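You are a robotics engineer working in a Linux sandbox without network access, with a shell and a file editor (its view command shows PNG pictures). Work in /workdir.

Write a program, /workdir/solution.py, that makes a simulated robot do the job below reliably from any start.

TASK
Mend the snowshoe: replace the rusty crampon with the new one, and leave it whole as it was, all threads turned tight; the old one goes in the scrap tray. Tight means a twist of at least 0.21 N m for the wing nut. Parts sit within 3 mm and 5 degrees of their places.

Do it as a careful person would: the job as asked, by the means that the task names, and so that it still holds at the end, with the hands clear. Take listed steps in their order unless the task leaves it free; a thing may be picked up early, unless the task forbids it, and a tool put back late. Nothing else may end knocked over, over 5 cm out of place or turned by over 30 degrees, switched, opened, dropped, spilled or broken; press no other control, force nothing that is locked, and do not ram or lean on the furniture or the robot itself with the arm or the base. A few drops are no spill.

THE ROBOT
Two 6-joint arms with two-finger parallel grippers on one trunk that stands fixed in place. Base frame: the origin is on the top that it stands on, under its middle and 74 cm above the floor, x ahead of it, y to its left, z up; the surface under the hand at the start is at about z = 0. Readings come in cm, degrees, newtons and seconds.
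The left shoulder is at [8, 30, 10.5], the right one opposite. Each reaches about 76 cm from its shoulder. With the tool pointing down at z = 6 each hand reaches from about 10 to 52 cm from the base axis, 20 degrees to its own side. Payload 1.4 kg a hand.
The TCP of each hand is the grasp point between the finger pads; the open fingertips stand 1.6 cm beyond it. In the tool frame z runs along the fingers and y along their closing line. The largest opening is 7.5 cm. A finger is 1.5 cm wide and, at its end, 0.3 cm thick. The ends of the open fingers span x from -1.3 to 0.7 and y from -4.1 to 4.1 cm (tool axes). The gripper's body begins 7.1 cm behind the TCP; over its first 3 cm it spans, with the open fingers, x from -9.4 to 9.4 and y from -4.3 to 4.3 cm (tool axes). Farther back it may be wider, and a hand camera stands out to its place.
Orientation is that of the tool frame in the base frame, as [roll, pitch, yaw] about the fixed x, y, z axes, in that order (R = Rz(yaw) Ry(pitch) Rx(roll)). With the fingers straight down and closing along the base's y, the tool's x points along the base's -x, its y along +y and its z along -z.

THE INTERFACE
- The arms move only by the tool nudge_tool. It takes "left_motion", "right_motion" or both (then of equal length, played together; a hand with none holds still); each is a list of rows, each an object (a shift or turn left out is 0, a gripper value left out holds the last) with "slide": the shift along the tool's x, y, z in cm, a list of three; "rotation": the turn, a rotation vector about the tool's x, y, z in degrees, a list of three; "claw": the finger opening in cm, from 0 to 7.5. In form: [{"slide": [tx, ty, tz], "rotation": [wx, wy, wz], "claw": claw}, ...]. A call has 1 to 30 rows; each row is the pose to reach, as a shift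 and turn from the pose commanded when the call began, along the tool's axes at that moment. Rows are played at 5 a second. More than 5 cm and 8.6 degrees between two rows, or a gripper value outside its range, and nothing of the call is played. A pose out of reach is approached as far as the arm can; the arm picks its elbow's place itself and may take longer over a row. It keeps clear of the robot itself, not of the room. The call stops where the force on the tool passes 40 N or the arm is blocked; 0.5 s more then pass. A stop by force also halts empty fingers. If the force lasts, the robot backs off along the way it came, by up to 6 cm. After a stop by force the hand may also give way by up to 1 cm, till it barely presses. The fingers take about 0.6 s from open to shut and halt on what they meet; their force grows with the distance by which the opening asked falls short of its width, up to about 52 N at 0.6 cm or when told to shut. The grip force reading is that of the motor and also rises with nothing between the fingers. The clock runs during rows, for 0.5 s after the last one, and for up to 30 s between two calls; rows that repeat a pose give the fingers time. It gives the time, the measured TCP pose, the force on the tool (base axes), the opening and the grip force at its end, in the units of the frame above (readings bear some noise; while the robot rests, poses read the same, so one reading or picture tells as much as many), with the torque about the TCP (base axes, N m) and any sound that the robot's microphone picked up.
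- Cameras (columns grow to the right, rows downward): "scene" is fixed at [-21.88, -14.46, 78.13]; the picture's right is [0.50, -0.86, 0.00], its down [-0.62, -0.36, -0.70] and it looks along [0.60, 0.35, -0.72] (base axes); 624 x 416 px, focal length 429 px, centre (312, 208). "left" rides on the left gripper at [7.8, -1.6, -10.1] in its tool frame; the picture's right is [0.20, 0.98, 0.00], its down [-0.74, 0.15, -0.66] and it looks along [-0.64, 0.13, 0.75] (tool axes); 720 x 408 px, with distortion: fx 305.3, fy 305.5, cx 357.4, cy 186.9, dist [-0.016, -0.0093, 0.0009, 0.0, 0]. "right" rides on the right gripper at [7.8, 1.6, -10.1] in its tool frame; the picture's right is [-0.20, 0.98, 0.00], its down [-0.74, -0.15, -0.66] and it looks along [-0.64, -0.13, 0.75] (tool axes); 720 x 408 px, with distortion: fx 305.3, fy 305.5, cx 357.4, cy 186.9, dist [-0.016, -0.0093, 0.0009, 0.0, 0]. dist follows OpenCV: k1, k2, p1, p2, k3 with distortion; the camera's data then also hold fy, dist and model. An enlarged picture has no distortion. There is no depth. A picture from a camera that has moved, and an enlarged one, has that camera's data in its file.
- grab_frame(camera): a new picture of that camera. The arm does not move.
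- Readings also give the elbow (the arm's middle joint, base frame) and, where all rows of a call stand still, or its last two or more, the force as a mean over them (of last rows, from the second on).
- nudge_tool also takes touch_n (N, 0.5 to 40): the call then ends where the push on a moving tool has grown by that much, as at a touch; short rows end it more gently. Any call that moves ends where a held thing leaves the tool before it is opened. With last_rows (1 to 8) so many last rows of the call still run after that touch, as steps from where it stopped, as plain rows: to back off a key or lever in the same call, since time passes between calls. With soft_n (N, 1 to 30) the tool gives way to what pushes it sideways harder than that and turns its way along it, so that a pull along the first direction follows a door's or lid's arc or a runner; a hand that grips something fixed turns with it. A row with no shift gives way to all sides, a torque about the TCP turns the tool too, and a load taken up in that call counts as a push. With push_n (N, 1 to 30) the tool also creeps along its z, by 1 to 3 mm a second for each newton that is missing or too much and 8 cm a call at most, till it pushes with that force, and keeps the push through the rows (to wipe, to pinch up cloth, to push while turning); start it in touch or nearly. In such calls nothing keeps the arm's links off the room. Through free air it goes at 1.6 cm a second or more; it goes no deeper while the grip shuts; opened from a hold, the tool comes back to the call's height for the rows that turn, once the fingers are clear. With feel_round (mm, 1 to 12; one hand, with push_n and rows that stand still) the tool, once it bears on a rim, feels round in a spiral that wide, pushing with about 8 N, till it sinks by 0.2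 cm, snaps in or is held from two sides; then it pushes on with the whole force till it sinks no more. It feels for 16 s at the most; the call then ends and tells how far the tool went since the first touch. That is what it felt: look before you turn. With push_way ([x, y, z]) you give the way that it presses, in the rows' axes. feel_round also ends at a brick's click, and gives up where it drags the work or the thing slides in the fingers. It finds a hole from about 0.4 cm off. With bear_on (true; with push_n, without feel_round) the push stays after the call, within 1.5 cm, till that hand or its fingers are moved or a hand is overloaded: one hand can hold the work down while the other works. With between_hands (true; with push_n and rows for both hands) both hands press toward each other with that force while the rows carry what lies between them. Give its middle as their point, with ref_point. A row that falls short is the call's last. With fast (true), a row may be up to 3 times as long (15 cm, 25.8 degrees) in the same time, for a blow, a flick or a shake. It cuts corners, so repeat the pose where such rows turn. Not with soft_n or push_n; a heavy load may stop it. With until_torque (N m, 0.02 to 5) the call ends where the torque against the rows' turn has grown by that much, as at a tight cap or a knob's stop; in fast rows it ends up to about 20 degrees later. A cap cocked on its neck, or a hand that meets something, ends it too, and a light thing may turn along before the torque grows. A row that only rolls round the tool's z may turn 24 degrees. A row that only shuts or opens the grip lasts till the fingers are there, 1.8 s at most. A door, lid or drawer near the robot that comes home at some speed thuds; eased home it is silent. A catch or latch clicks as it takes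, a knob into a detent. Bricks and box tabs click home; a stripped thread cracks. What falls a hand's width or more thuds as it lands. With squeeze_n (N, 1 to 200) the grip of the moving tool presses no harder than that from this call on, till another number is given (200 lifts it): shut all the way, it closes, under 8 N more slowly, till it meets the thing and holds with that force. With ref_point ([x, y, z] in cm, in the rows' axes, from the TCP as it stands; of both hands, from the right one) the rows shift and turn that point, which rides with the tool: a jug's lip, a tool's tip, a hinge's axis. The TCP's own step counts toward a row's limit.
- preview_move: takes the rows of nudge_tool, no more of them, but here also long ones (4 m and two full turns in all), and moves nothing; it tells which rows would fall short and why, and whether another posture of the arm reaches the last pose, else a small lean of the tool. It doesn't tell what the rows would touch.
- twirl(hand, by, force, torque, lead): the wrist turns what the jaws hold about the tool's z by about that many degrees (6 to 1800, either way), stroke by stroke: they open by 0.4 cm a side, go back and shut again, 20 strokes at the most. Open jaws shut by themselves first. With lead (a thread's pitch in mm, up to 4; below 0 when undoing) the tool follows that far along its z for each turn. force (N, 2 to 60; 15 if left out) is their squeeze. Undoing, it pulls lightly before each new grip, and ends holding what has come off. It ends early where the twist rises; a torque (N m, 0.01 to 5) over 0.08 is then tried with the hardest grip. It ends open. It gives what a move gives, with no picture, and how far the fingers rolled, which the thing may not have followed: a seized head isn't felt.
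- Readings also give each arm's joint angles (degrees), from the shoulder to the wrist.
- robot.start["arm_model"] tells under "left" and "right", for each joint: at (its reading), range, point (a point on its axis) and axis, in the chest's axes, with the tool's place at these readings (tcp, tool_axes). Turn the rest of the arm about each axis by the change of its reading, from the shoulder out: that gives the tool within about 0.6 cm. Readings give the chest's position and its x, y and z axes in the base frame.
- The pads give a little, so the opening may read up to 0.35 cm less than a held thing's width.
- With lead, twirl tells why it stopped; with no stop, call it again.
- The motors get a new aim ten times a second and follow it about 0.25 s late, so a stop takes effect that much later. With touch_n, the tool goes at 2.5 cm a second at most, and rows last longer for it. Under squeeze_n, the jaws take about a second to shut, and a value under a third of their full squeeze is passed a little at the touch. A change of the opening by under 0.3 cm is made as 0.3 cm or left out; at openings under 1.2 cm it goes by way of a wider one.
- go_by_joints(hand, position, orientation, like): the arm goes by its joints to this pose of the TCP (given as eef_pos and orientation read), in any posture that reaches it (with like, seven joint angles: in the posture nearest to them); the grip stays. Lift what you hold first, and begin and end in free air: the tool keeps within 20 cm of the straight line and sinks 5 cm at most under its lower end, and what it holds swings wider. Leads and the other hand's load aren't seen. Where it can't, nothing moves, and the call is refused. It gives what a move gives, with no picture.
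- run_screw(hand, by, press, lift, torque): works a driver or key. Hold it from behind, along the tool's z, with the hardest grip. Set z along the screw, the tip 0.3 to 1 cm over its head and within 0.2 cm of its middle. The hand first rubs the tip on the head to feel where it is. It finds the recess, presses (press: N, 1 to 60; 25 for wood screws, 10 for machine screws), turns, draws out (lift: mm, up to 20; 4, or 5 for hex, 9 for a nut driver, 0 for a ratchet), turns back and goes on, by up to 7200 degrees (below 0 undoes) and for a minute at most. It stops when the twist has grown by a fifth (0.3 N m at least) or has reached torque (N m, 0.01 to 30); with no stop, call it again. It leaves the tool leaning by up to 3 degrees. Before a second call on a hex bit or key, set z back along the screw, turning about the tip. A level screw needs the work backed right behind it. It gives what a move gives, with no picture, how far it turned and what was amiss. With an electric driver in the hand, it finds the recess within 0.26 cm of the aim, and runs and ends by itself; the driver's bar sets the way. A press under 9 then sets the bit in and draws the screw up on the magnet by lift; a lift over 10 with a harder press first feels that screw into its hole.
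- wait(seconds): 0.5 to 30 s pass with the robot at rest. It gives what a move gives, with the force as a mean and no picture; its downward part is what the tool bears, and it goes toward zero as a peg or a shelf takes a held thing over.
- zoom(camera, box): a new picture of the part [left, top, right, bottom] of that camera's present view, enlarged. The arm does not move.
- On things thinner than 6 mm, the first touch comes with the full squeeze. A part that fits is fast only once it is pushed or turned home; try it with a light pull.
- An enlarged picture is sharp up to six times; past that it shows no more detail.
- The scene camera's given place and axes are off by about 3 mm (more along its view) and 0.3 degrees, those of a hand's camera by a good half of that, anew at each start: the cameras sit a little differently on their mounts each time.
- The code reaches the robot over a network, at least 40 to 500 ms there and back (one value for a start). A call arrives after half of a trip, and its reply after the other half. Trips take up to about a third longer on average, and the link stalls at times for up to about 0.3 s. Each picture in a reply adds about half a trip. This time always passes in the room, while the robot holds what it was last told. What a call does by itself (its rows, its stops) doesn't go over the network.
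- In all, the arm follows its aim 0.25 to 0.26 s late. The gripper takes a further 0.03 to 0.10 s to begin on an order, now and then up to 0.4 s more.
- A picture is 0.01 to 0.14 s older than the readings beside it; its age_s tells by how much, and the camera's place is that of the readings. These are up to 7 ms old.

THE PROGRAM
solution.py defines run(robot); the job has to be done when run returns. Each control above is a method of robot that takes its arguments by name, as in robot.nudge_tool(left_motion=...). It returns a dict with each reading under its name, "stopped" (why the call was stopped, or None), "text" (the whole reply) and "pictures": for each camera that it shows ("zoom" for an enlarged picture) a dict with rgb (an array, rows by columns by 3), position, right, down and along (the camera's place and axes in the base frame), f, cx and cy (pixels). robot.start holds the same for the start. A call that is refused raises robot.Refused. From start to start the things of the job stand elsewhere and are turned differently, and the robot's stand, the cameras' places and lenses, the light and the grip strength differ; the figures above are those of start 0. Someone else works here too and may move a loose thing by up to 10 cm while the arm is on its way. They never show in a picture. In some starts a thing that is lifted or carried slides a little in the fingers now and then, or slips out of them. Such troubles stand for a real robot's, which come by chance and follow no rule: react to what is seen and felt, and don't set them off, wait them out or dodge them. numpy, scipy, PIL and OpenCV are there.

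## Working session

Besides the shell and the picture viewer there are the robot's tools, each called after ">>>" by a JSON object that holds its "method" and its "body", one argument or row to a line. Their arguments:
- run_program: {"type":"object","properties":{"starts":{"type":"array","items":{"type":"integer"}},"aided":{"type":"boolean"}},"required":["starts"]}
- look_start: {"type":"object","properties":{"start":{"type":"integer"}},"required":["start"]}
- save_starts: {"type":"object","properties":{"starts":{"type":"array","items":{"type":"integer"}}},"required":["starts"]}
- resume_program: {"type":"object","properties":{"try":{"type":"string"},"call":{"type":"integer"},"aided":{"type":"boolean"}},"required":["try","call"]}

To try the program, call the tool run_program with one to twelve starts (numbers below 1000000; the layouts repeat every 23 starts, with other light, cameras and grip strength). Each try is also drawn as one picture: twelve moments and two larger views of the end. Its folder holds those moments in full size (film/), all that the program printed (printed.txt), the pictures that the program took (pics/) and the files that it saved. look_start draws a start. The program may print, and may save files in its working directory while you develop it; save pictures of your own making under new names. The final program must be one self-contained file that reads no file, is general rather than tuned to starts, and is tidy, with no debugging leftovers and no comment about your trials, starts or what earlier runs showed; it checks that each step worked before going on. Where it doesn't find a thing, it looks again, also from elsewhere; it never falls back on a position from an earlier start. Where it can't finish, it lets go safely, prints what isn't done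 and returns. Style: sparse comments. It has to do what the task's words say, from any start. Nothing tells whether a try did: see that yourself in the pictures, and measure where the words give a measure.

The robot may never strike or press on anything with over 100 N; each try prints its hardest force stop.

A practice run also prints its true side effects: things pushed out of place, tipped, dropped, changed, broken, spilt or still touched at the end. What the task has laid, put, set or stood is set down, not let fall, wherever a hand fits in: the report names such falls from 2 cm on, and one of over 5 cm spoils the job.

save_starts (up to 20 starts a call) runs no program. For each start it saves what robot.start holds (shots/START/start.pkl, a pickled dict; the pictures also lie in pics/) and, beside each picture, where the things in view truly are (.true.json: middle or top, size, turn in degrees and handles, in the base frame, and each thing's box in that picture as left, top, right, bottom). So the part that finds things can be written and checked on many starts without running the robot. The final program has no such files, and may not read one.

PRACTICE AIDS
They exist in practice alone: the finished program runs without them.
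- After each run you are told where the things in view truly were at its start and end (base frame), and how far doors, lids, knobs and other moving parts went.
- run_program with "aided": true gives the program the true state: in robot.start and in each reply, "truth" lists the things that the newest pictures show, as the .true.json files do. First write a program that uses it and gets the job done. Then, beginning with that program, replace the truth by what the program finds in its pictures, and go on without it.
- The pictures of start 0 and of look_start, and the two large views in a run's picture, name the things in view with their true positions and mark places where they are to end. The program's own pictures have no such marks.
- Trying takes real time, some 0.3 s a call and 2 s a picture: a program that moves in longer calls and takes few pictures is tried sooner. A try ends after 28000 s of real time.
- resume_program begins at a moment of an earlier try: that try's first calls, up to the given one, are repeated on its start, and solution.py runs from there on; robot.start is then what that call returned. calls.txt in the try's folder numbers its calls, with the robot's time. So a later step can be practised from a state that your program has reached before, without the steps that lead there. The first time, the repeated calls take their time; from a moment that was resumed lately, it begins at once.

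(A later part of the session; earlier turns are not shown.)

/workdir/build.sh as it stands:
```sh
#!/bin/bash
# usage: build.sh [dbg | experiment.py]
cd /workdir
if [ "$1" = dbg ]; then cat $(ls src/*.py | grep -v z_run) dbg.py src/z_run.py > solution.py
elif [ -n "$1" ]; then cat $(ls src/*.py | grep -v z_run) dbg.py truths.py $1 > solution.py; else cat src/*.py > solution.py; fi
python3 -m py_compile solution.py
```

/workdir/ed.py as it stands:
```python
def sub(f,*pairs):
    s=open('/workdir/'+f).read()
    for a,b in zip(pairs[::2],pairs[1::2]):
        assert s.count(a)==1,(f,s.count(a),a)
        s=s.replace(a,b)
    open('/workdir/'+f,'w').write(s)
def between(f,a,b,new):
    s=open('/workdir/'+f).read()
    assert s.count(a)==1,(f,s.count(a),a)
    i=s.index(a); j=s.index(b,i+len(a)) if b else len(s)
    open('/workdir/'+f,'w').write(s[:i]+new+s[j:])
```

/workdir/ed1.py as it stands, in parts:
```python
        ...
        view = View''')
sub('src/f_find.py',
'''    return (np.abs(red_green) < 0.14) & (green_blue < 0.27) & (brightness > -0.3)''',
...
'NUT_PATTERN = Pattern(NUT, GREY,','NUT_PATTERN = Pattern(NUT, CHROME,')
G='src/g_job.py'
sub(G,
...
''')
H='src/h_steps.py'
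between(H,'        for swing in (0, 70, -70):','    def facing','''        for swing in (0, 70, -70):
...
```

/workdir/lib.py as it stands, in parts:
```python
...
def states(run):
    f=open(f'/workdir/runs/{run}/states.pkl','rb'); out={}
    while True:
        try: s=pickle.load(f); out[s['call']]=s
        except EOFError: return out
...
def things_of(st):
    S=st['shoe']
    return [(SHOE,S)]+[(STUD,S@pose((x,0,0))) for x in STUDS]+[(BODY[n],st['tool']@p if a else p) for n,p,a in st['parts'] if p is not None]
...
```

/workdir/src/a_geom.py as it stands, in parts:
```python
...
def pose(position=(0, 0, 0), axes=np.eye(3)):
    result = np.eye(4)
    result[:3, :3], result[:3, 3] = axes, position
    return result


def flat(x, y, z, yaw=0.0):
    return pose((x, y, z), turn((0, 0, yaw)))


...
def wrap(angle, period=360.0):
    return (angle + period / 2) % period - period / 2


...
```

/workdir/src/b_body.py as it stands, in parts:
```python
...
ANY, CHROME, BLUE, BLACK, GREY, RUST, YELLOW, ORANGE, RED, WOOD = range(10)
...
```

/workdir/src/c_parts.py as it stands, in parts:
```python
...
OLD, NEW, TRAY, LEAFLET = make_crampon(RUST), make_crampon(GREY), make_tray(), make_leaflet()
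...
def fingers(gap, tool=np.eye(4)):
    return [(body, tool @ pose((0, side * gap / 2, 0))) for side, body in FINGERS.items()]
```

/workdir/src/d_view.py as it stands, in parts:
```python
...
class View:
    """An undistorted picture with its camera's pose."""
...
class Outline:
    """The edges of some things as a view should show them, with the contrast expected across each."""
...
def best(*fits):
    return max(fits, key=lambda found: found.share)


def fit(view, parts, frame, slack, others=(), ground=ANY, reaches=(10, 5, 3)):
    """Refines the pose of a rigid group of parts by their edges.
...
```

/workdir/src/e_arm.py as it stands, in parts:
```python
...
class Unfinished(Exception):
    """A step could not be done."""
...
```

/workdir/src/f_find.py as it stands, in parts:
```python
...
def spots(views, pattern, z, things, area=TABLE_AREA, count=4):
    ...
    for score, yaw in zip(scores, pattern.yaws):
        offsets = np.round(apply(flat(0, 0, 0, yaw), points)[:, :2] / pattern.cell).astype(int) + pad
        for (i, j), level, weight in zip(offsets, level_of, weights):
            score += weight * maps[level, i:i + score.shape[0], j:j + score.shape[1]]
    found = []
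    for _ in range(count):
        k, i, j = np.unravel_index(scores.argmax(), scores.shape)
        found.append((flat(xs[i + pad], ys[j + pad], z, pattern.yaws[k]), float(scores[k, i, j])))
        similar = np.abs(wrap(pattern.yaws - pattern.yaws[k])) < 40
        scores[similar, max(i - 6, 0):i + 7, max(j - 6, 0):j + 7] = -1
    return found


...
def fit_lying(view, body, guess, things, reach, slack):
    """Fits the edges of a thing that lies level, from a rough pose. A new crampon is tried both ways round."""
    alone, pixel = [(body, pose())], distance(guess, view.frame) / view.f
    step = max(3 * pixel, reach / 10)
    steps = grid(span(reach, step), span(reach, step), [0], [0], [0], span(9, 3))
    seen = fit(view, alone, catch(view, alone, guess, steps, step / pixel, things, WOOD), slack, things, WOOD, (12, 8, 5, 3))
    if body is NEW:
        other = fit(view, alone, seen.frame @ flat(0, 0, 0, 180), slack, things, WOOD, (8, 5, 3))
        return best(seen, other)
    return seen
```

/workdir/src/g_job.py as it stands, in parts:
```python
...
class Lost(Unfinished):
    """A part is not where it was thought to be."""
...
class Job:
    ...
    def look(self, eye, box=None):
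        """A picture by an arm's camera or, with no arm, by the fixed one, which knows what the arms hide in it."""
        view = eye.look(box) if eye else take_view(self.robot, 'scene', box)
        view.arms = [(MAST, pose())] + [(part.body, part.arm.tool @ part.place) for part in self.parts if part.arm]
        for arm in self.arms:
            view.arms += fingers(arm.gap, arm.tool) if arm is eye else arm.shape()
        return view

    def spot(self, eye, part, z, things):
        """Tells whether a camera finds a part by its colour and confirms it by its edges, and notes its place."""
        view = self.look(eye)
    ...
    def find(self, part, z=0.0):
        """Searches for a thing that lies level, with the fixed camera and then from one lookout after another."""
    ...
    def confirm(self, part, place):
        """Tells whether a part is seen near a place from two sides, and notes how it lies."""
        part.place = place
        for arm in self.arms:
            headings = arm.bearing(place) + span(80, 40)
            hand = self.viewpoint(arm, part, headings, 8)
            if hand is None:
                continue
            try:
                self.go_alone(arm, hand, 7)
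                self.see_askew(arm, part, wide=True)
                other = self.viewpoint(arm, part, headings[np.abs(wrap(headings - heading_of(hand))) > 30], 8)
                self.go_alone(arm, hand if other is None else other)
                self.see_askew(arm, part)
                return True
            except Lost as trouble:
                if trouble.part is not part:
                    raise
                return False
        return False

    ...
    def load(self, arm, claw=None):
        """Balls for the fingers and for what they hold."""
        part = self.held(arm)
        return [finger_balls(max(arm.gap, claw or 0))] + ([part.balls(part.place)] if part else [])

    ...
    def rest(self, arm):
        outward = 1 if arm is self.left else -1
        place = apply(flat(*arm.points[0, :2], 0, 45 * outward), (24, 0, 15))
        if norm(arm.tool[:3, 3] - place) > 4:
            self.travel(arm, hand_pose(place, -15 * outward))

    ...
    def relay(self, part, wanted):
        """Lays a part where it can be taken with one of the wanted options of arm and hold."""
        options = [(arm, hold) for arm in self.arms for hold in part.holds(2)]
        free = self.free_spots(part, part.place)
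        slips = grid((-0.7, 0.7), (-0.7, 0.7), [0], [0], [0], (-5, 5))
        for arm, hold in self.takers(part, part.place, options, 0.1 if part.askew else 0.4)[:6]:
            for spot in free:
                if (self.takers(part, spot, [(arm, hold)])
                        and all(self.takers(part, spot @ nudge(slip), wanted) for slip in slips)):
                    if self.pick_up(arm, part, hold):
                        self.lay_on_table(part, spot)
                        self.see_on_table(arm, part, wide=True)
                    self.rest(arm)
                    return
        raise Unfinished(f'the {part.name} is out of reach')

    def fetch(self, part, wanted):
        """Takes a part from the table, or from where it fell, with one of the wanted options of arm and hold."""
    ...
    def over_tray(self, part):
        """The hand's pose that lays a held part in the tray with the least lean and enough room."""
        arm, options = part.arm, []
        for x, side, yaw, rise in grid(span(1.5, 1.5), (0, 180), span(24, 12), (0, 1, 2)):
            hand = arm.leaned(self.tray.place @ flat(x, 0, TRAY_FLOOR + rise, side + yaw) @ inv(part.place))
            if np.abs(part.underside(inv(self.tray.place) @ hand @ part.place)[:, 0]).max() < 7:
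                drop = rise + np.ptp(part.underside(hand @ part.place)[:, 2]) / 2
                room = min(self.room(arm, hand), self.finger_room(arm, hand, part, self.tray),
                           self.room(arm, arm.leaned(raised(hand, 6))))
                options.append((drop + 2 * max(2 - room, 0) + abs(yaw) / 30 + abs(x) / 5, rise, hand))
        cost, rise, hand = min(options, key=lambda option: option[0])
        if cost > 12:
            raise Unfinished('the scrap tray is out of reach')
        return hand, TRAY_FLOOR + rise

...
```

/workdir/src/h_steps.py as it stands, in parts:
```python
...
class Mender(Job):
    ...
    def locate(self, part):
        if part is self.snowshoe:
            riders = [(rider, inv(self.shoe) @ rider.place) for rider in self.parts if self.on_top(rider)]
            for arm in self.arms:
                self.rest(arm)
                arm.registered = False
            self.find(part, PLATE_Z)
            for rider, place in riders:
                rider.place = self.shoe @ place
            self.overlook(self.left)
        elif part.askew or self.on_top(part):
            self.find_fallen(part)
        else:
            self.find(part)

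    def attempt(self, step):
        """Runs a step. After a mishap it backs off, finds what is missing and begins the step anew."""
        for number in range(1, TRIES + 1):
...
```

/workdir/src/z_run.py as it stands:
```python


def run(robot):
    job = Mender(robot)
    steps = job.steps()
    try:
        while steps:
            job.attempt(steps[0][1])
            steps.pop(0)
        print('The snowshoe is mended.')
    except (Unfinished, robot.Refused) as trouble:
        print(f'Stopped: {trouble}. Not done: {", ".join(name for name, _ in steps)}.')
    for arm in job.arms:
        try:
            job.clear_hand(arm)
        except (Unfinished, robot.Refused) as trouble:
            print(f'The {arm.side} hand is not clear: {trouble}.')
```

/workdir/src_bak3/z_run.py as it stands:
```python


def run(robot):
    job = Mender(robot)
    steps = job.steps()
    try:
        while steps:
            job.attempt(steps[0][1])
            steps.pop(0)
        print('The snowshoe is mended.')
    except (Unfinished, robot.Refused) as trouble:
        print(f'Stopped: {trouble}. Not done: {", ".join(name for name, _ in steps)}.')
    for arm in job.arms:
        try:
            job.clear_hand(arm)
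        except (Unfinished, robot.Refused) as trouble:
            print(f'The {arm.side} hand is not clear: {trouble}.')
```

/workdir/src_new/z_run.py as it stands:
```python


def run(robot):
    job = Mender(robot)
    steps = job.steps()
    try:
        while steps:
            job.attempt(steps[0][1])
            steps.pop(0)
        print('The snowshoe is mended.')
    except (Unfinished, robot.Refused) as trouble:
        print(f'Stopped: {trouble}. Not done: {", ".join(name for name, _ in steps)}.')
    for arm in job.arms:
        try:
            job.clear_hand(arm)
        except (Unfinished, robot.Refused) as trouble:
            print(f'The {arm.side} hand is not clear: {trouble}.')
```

View /workdir/v/a.png

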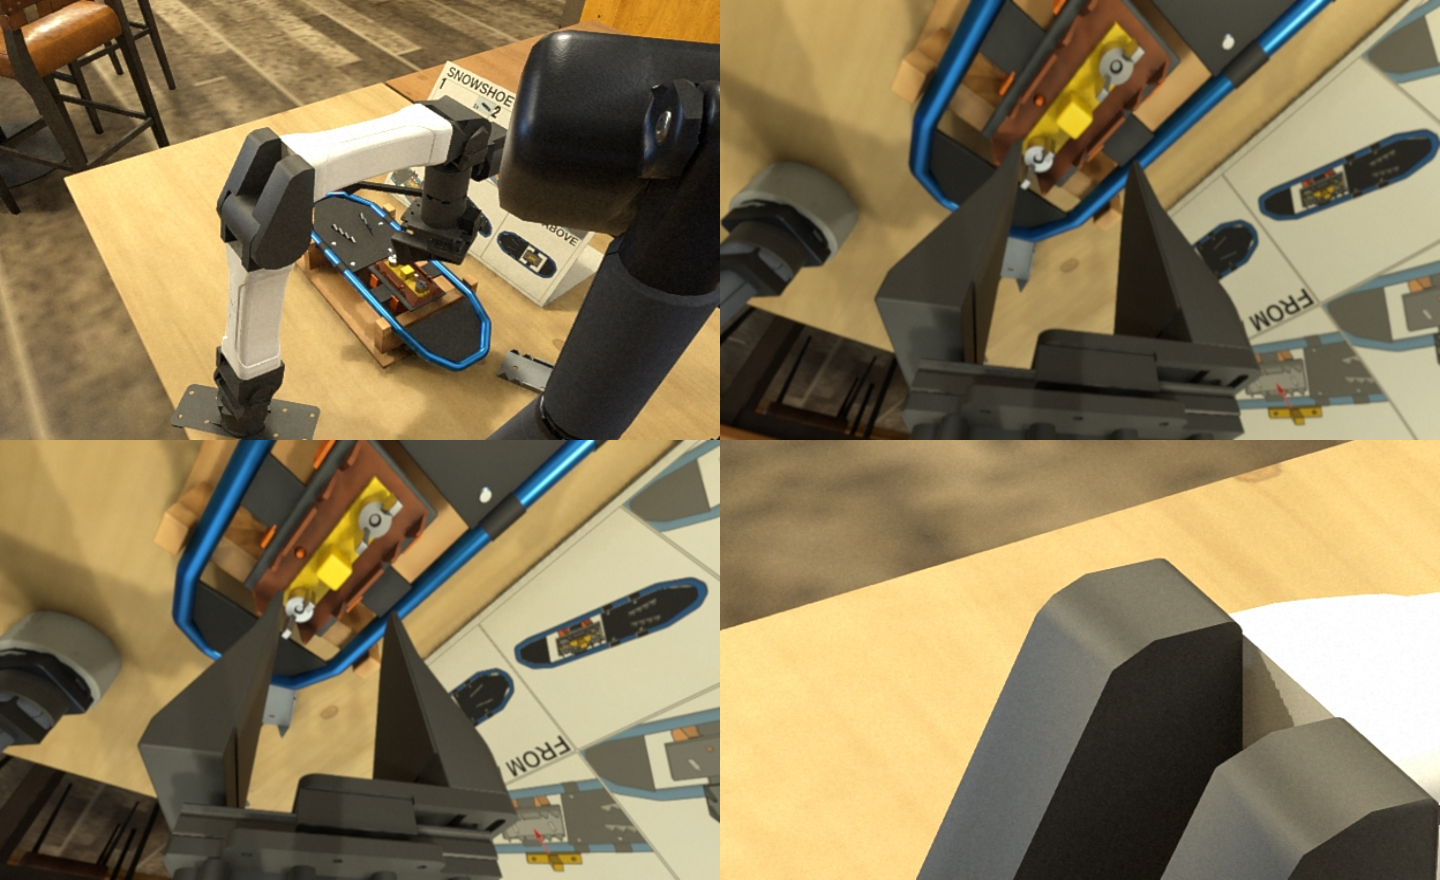

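```bash
cd /workdir && cat t13.py; echo ------; cat t15.py; ls shots | tr '\n' ' '; ls runs | grep ^020
```

```text
from lib import *
import sys
for run in sys.argv[1:]:
    J,T,V=prepared(run); S=T['shoe']
    out=run[-3:]+str(V['start'].frame[:3,3].round().astype(int).tolist())
    sc=[V[k] for k in ('start','rest','over')]; hand=[V[k] for k in ('l over0','l over70','l over-70')]
    base=[(MAST,pose())]
    for name,pat,z,per,views,things in (('shoe',SHOE_PATTERN,7.8,360,sc[:2],base),('leaflet',LEAFLET_PATTERN,0,360,sc+hand,base+[(SHOE,S)]),('tray',TRAY_PATTERN,0,180,sc+hand,base+[(SHOE,S),(LEAFLET,T['leaflet'])]),('new',NEW_PATTERN,0,180,sc+hand,base+[(SHOE,S),(LEAFLET,T['leaflet'])])):
        t0=time.time(); P=T[name]
        f=spots(views,pat,z,things)
        e=[(round(s,2),round(distance(F,P),1),round(wrap(yaw_of(F)-yaw_of(P),per))) for F,s in f]
        out+=f' | {name} {e[0]} {e[1][0]}'+('' if e[0][1]<3 else ' BAD'+str([k for k in range(4) if e[k][1]<3]))
    print(out)
------
from lib import *
import sys
def conf(view,body,guess,things,reach,angle):
    px=norm(guess[:3,3]-view.frame[:3,3])/view.f
    step=max(px*3,reach/10)
    steps=grid(span(reach,step),span(reach,step),[0],[0],[0],span(angle,3))
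    guess=catch(view,[(body,pose())],guess,steps,max(step/px*.8,2.5),things,WOOD)
    return fit(view,[(body,pose())],guess,[1,1,.3,.4,.4,5],things,WOOD,(12,8,5,3))
for run in sys.argv[1:]:
    J,T,V=prepared(run); S=T['shoe']
    out=run[-3:]
    sc=[V[k] for k in ('start','rest','over')]; hand=[V[k] for k in ('l over0','l over70','l over-70')]
    base=[(MAST,pose())]
    for name,pat,z,per,views,things,tag in (('shoe',SHOE_PATTERN,7.8,360,sc[:2],base,'rest shoe'),('leaflet',LEAFLET_PATTERN,0,360,sc+hand,base+[(SHOE,S)],'rest leaflet'),('tray',TRAY_PATTERN,0,180,sc+hand,base+[(SHOE,S),(LEAFLET,T['leaflet'])],'over tray'),('new',NEW_PATTERN,0,180,sc+hand,base+[(SHOE,S),(LEAFLET,T['leaflet'])],'over new')):
        P=T[name]; f=spots(views,pat,z,things,area=((0,70),(-40,75)))
        G,s=f[0]; v=V[tag]
        if abs(wrap(yaw_of(G)-yaw_of(P)))>90 and per==180: G=G@flat(0,0,0,180)
        r=conf(v,pat.body,G,things+v.arms,2,9); r2=conf(v,pat.body,G@flat(0,0,0,180),things+v.arms,2,9); r3=conf(v,pat.body,G@flat(5,4,0,40),things+v.arms,2,9)
        out+=f' | {name} {s:.2f} {distance(G,P):.1f} > {r.share:.2f} {distance(r.frame,P):.1f} {wrap(yaw_of(r.frame)-yaw_of(P)):4.1f} f{r2.share:.2f} x{r3.share:.2f}'
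    print(out)
0 1 10 11 12 13 14 15 16 17 18 19 2 20 21 22 3 4 5 6 7 8 9 020_start115
020_start116
020_start117
020_start118
020_start119
020_start120
020_start121
020_start122
020_start123
020_start124
020_start125
020_start126
```

```bash
cd /workdir && python3 - <<'EOF'
from ed import *
sub('src/f_find.py',
"""        similar = np.abs(wrap(pattern.yaws - pattern.yaws[k])) < 40
""","""        similar = np.abs(wrap(pattern.yaws - pattern.yaws[k], len(pattern.yaws) * np.diff(pattern.yaws)[0])) < 50
""",
"""        other = fit(view, alone, seen.frame @ flat(0, 0, 0, 180), slack, things, WOOD, (8, 5, 3))
        return best(seen, other)
    return seen
""","""        seen = best(seen, fit(view, alone, seen.frame @ flat(0, 0, 0, 180), slack, things, WOOD, (8, 5, 3)))
    shown, whole = (Outline(view, [(body, seen.frame)], hiding, anywhere=not hiding).weights.sum() for hiding in (things, []))
    return seen._replace(share=seen.share * min(1, shown / max(0.45 * whole, 1)))
""",
'''"""Fits the edges of a thing that lies level, from a rough pose. A new crampon is tried both ways round."""''',
'''"""Fits the edges of a lying thing from a rough pose, and marks the fit down if little of the thing is in sight."""''')
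sub('src/h_steps.py',
"""        else:
            self.find(part)

    def attempt""","""        else:
            for arm in self.arms:
                self.rest(arm)
            self.find(part)

    def attempt""")
sub('src/g_job.py',
"""        raise Unfinished(f'the {part.name} is out of reach')

    def fetch""","""        raise Lost(part, 'is out of reach')

    def fetch""",
"""        if cost > 12:
            raise Unfinished('the scrap tray is out of reach')""","""        if cost > 12:
            raise Lost(self.tray, 'is out of reach')""",
"""        if hand is None:
            raise Unfinished('the scrap tray is out of reach')""","""        if hand is None:
            raise Lost(self.tray, 'is out of reach')""")
EOF
cat > t30.py <<'EOF'
from lib import *
import sys
from PIL import Image
def getpic(run,call):
    kinds=[l.split()[-1] for l in open(f'/workdir/runs/{run}/calls.txt') if l.strip()]
    n=sum(k in('zoom','grab_frame') for k in kinds[:call])-1
    fs=sorted([f for f in glob.glob(f'/workdir/runs/{run}/pics/*.json') if not f.split('/')[-1].startswith('000_')],key=lambda f:int(f.split('/')[-1].split('_')[0]))
    f=fs[n]; j=json.load(open(f)); j['rgb']=np.array(Image.open(f[:-4]+'png').convert('RGB'))
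    if 'f' not in j: j['f']=j['fx']
    v=View(j); st=states(run).get(call)
    if st is not None: v.frame,v.tool,v.st=st['frame'],st['tool'],st
    return v
if __name__=='__main__':
    v=getpic('025_start276',24); th=things_of(v.st)+fingers(v.st['gap'],v.tool)
    print(fit_lying(v,NEW,flat(55,7.5,0,49),th,2,[2,2,2,3,3,6]).share)
EOF
python3 t30.py; cat runs/025_start276/pics/024_left.json | head -c 600
```

```text
0.34376966231163597
{"position": [30.63, 19.63, 25.35], "right": [0.999, -0.0424, 0.0116], "down": [-0.0386, -0.722, 0.6908], "along": [-0.0209, -0.6906, -0.723], "f": 305.3, "cx": 357.4, "cy": 186.9, "fy": 305.5, "dist": [-0.016, -0.0093, 0.0009, 0.0, 0], "model": "radial", "age_s": 0.1}
```

```bash
cd /workdir && cat t30.py | sed -n 3,12p >> lib.py && sed -i 's/^def getpic/from PIL import Image\ndef getpic/' lib.py && tail -12 lib.py | cut -c1-100; ./build.sh dbg
```

```text
    return np.array(Image.open(fs[n]).convert('RGB'))
from PIL import Image
from PIL import Image
def getpic(run,call):
    kinds=[l.split()[-1] for l in open(f'/workdir/runs/{run}/calls.txt') if l.strip()]
    n=sum(k in('zoom','grab_frame') for k in kinds[:call])-1
    fs=sorted([f for f in glob.glob(f'/workdir/runs/{run}/pics/*.json') if not f.split('/')[-1].star
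    f=fs[n]; j=json.load(open(f)); j['rgb']=np.array(Image.open(f[:-4]+'png').convert('RGB'))
    if 'f' not in j: j['f']=j['fx']
    v=View(j); st=states(run).get(call)
    if st is not None: v.frame,v.tool,v.st=st['frame'],st['tool'],st
    return v
```

>>> {"method": "run_program", "body": {
  "starts": [276,278,279,295]
}}

```text
start 276: the program ran to its end; ended at 772 s after 377 calls; force stops 0; side effects: glove warmer leaflet was pushed out of place; picture: runs/026_start276/film.png
truly, at the start (base frame, cm): crampon middle [21.0, -9.7, 1.1], turned -108.0 degrees; clamp bar middle [30.7, 11.7, 9.3], turned -135.0 degrees; wing nut middle [33.2, 14.1, 9.9], turned -135.0 degrees; wing nut middle [28.3, 9.3, 9.9], turned -135.0 degrees; rusty crampon middle [30.8, 11.7, 8.9], turned -135.0 degrees; scrap top [63.9, 35.7, 0.4], turned -122.0 degrees; snowshoe middle [34.6, 15.4, 6.0], turned -135.0 degrees; scrap tray middle [63.9, 35.7, 1.6], turned -122.0 degrees; leaflet middle [56.2, -0.8, 13.3], turned -131.0 degrees; leaflet middle [73.3, -23.8, 13.3], turned 45.0 degrees
truly, at the end (base frame, cm): crampon middle [30.3, 11.4, 8.9], turned -136.0 degrees; clamp bar middle [43.7, 25.6, 8.4], turned -135.0 degrees; wing nut middle [34.7, 20.0, 8.5], turned 175.0 degrees; wing nut middle [38.9, 16.2, 8.5], turned 172.0 degrees; rusty crampon middle [65.0, 35.5, 1.5], turned -110.0 degrees; scrap top [63.9, 35.7, 0.4], turned -122.0 degrees; snowshoe middle [34.2, 15.2, 6.0], turned -135.0 degrees
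Trying again: the scrap tray is not where it was.
Trying again: the scrap tray is not where it was.
Trying again: the new crampon is out of reach.
Trying again: the new crampon left the fingers.
Trying again: the new crampon lies upside down.
Trying again: the new crampon lies upside down.
Stopped: the new crampon lies upside down. Not done: fit the new crampon, fit the clamp bar, tighten the front wing nut, tighten the rear wing nut.

start 278: the program ran to its end; ended at 1402 s after 585 calls; force stops 0; side effects: none; picture: runs/026_start278/film.png
truly, at the start (base frame, cm): crampon middle [42.1, -17.7, 1.1], turned 178.0 degrees; clamp bar middle [33.5, 10.0, 9.3], turned -90.0 degrees; wing nut middle [33.5, 13.4, 9.9], turned -90.0 degrees; wing nut middle [33.5, 6.6, 9.9], turned -90.0 degrees; rusty crampon middle [33.5, 10.0, 8.9], turned -90.0 degrees; scrap top [34.9, 53.4, 0.4], turned -109.0 degrees; snowshoe middle [33.5, 15.4, 6.0], turned -90.0 degrees; leaflet middle [61.6, 26.5, 13.3], turned -92.0 degrees; scrap tray middle [34.9, 53.4, 1.6], turned -109.0 degrees
truly, at the end (base frame, cm): crampon middle [33.4, 10.4, 8.9], turned -90.0 degrees; clamp bar middle [33.4, 10.4, 9.3], turned -89.0 degrees; wing nut middle [33.4, 13.8, 9.9], turned 152.0 degrees; wing nut middle [33.5, 7.0, 9.9], turned -37.0 degrees; rusty crampon middle [35.1, 53.6, 1.5], turned 72.0 degrees; scrap top [34.9, 53.4, 0.4], turned -109.0 degrees; scrap tray middle [34.9, 53.4, 1.6], turned -109.0 degrees; snowshoe middle [33.5, 15.8, 6.0], turned -89.0 degrees; leaflet middle [61.6, 26.5, 13.3], turned -92.0 degrees
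The snowshoe is mended.

start 279: the program ran to its end; ended at 1298 s after 542 calls; force stops 0; side effects: none; picture: runs/026_start279/film.png
truly, at the start (base frame, cm): crampon middle [39.3, -15.0, 1.1], turned 159.0 degrees; clamp bar middle [33.5, 20.0, 9.3], turned -90.0 degrees; wing nut middle [33.5, 23.4, 9.9], turned -90.0 degrees; wing nut middle [33.5, 16.6, 9.9], turned -90.0 degrees; rusty crampon middle [33.5, 20.0, 8.9], turned -90.0 degrees; scrap top [35.3, 59.6, 0.4], turned -69.0 degrees; snowshoe middle [33.5, 25.4, 6.0], turned -90.0 degrees; leaflet middle [60.3, 29.8, 13.3], turned -84.0 degrees; scrap tray middle [35.3, 59.6, 1.6], turned -69.0 degrees
truly, at the end (base frame, cm): crampon middle [33.5, 19.9, 8.9], turned -88.0 degrees; clamp bar middle [33.4, 19.9, 9.3], turned -89.0 degrees; wing nut middle [33.4, 23.4, 9.9], turned 166.0 degrees; wing nut middle [33.5, 16.6, 9.9], turned 157.0 degrees; rusty crampon middle [35.3, 60.4, 1.5], turned -69.0 degrees; scrap tray middle [35.3, 59.6, 1.6], turned -69.0 degrees; snowshoe middle [33.5, 25.4, 6.0], turned -89.0 degrees; leaflet middle [60.3, 29.8, 13.3], turned -84.0 degrees
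The snowshoe is mended.

start 295: the program ran to its end; ended at 1041 s after 519 calls; force stops 0; side effects: none; picture: runs/026_start295/film.png
truly, at the start (base frame, cm): crampon middle [14.9, 4.5, 1.1], turned -167.0 degrees; clamp bar middle [30.7, 18.7, 9.3], turned -135.0 degrees; wing nut middle [33.2, 21.2, 9.9], turned -135.0 degrees; wing nut middle [28.3, 16.3, 9.9], turned -135.0 degrees; rusty crampon middle [30.8, 18.7, 8.9], turned -135.0 degrees; snowshoe middle [34.6, 22.5, 6.0], turned -135.0 degrees; leaflet middle [44.3, -3.6, 13.3], turned -125.0 degrees; scrap tray middle [62.0, 44.3, 1.6], turned -165.0 degrees; leaflet middle [73.3, -16.7, 13.3], turned 45.0 degrees
truly, at the end (base frame, cm): crampon middle [31.0, 18.9, 8.9], turned -134.0 degrees; clamp bar middle [30.9, 18.9, 9.3], turned -134.0 degrees; wing nut middle [33.3, 21.3, 9.9], turned 164.0 degrees; wing nut middle [28.5, 16.5, 9.9], turned 152.0 degrees; rusty crampon middle [61.7, 44.3, 1.5], turned -12.0 degrees; scrap top [62.0, 44.3, 0.4], turned -165.0 degrees; snowshoe middle [34.7, 22.7, 6.0], turned -134.0 degrees; scrap tray middle [62.0, 44.3, 1.6], turned -165.0 degrees
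The snowshoe is mended.
```

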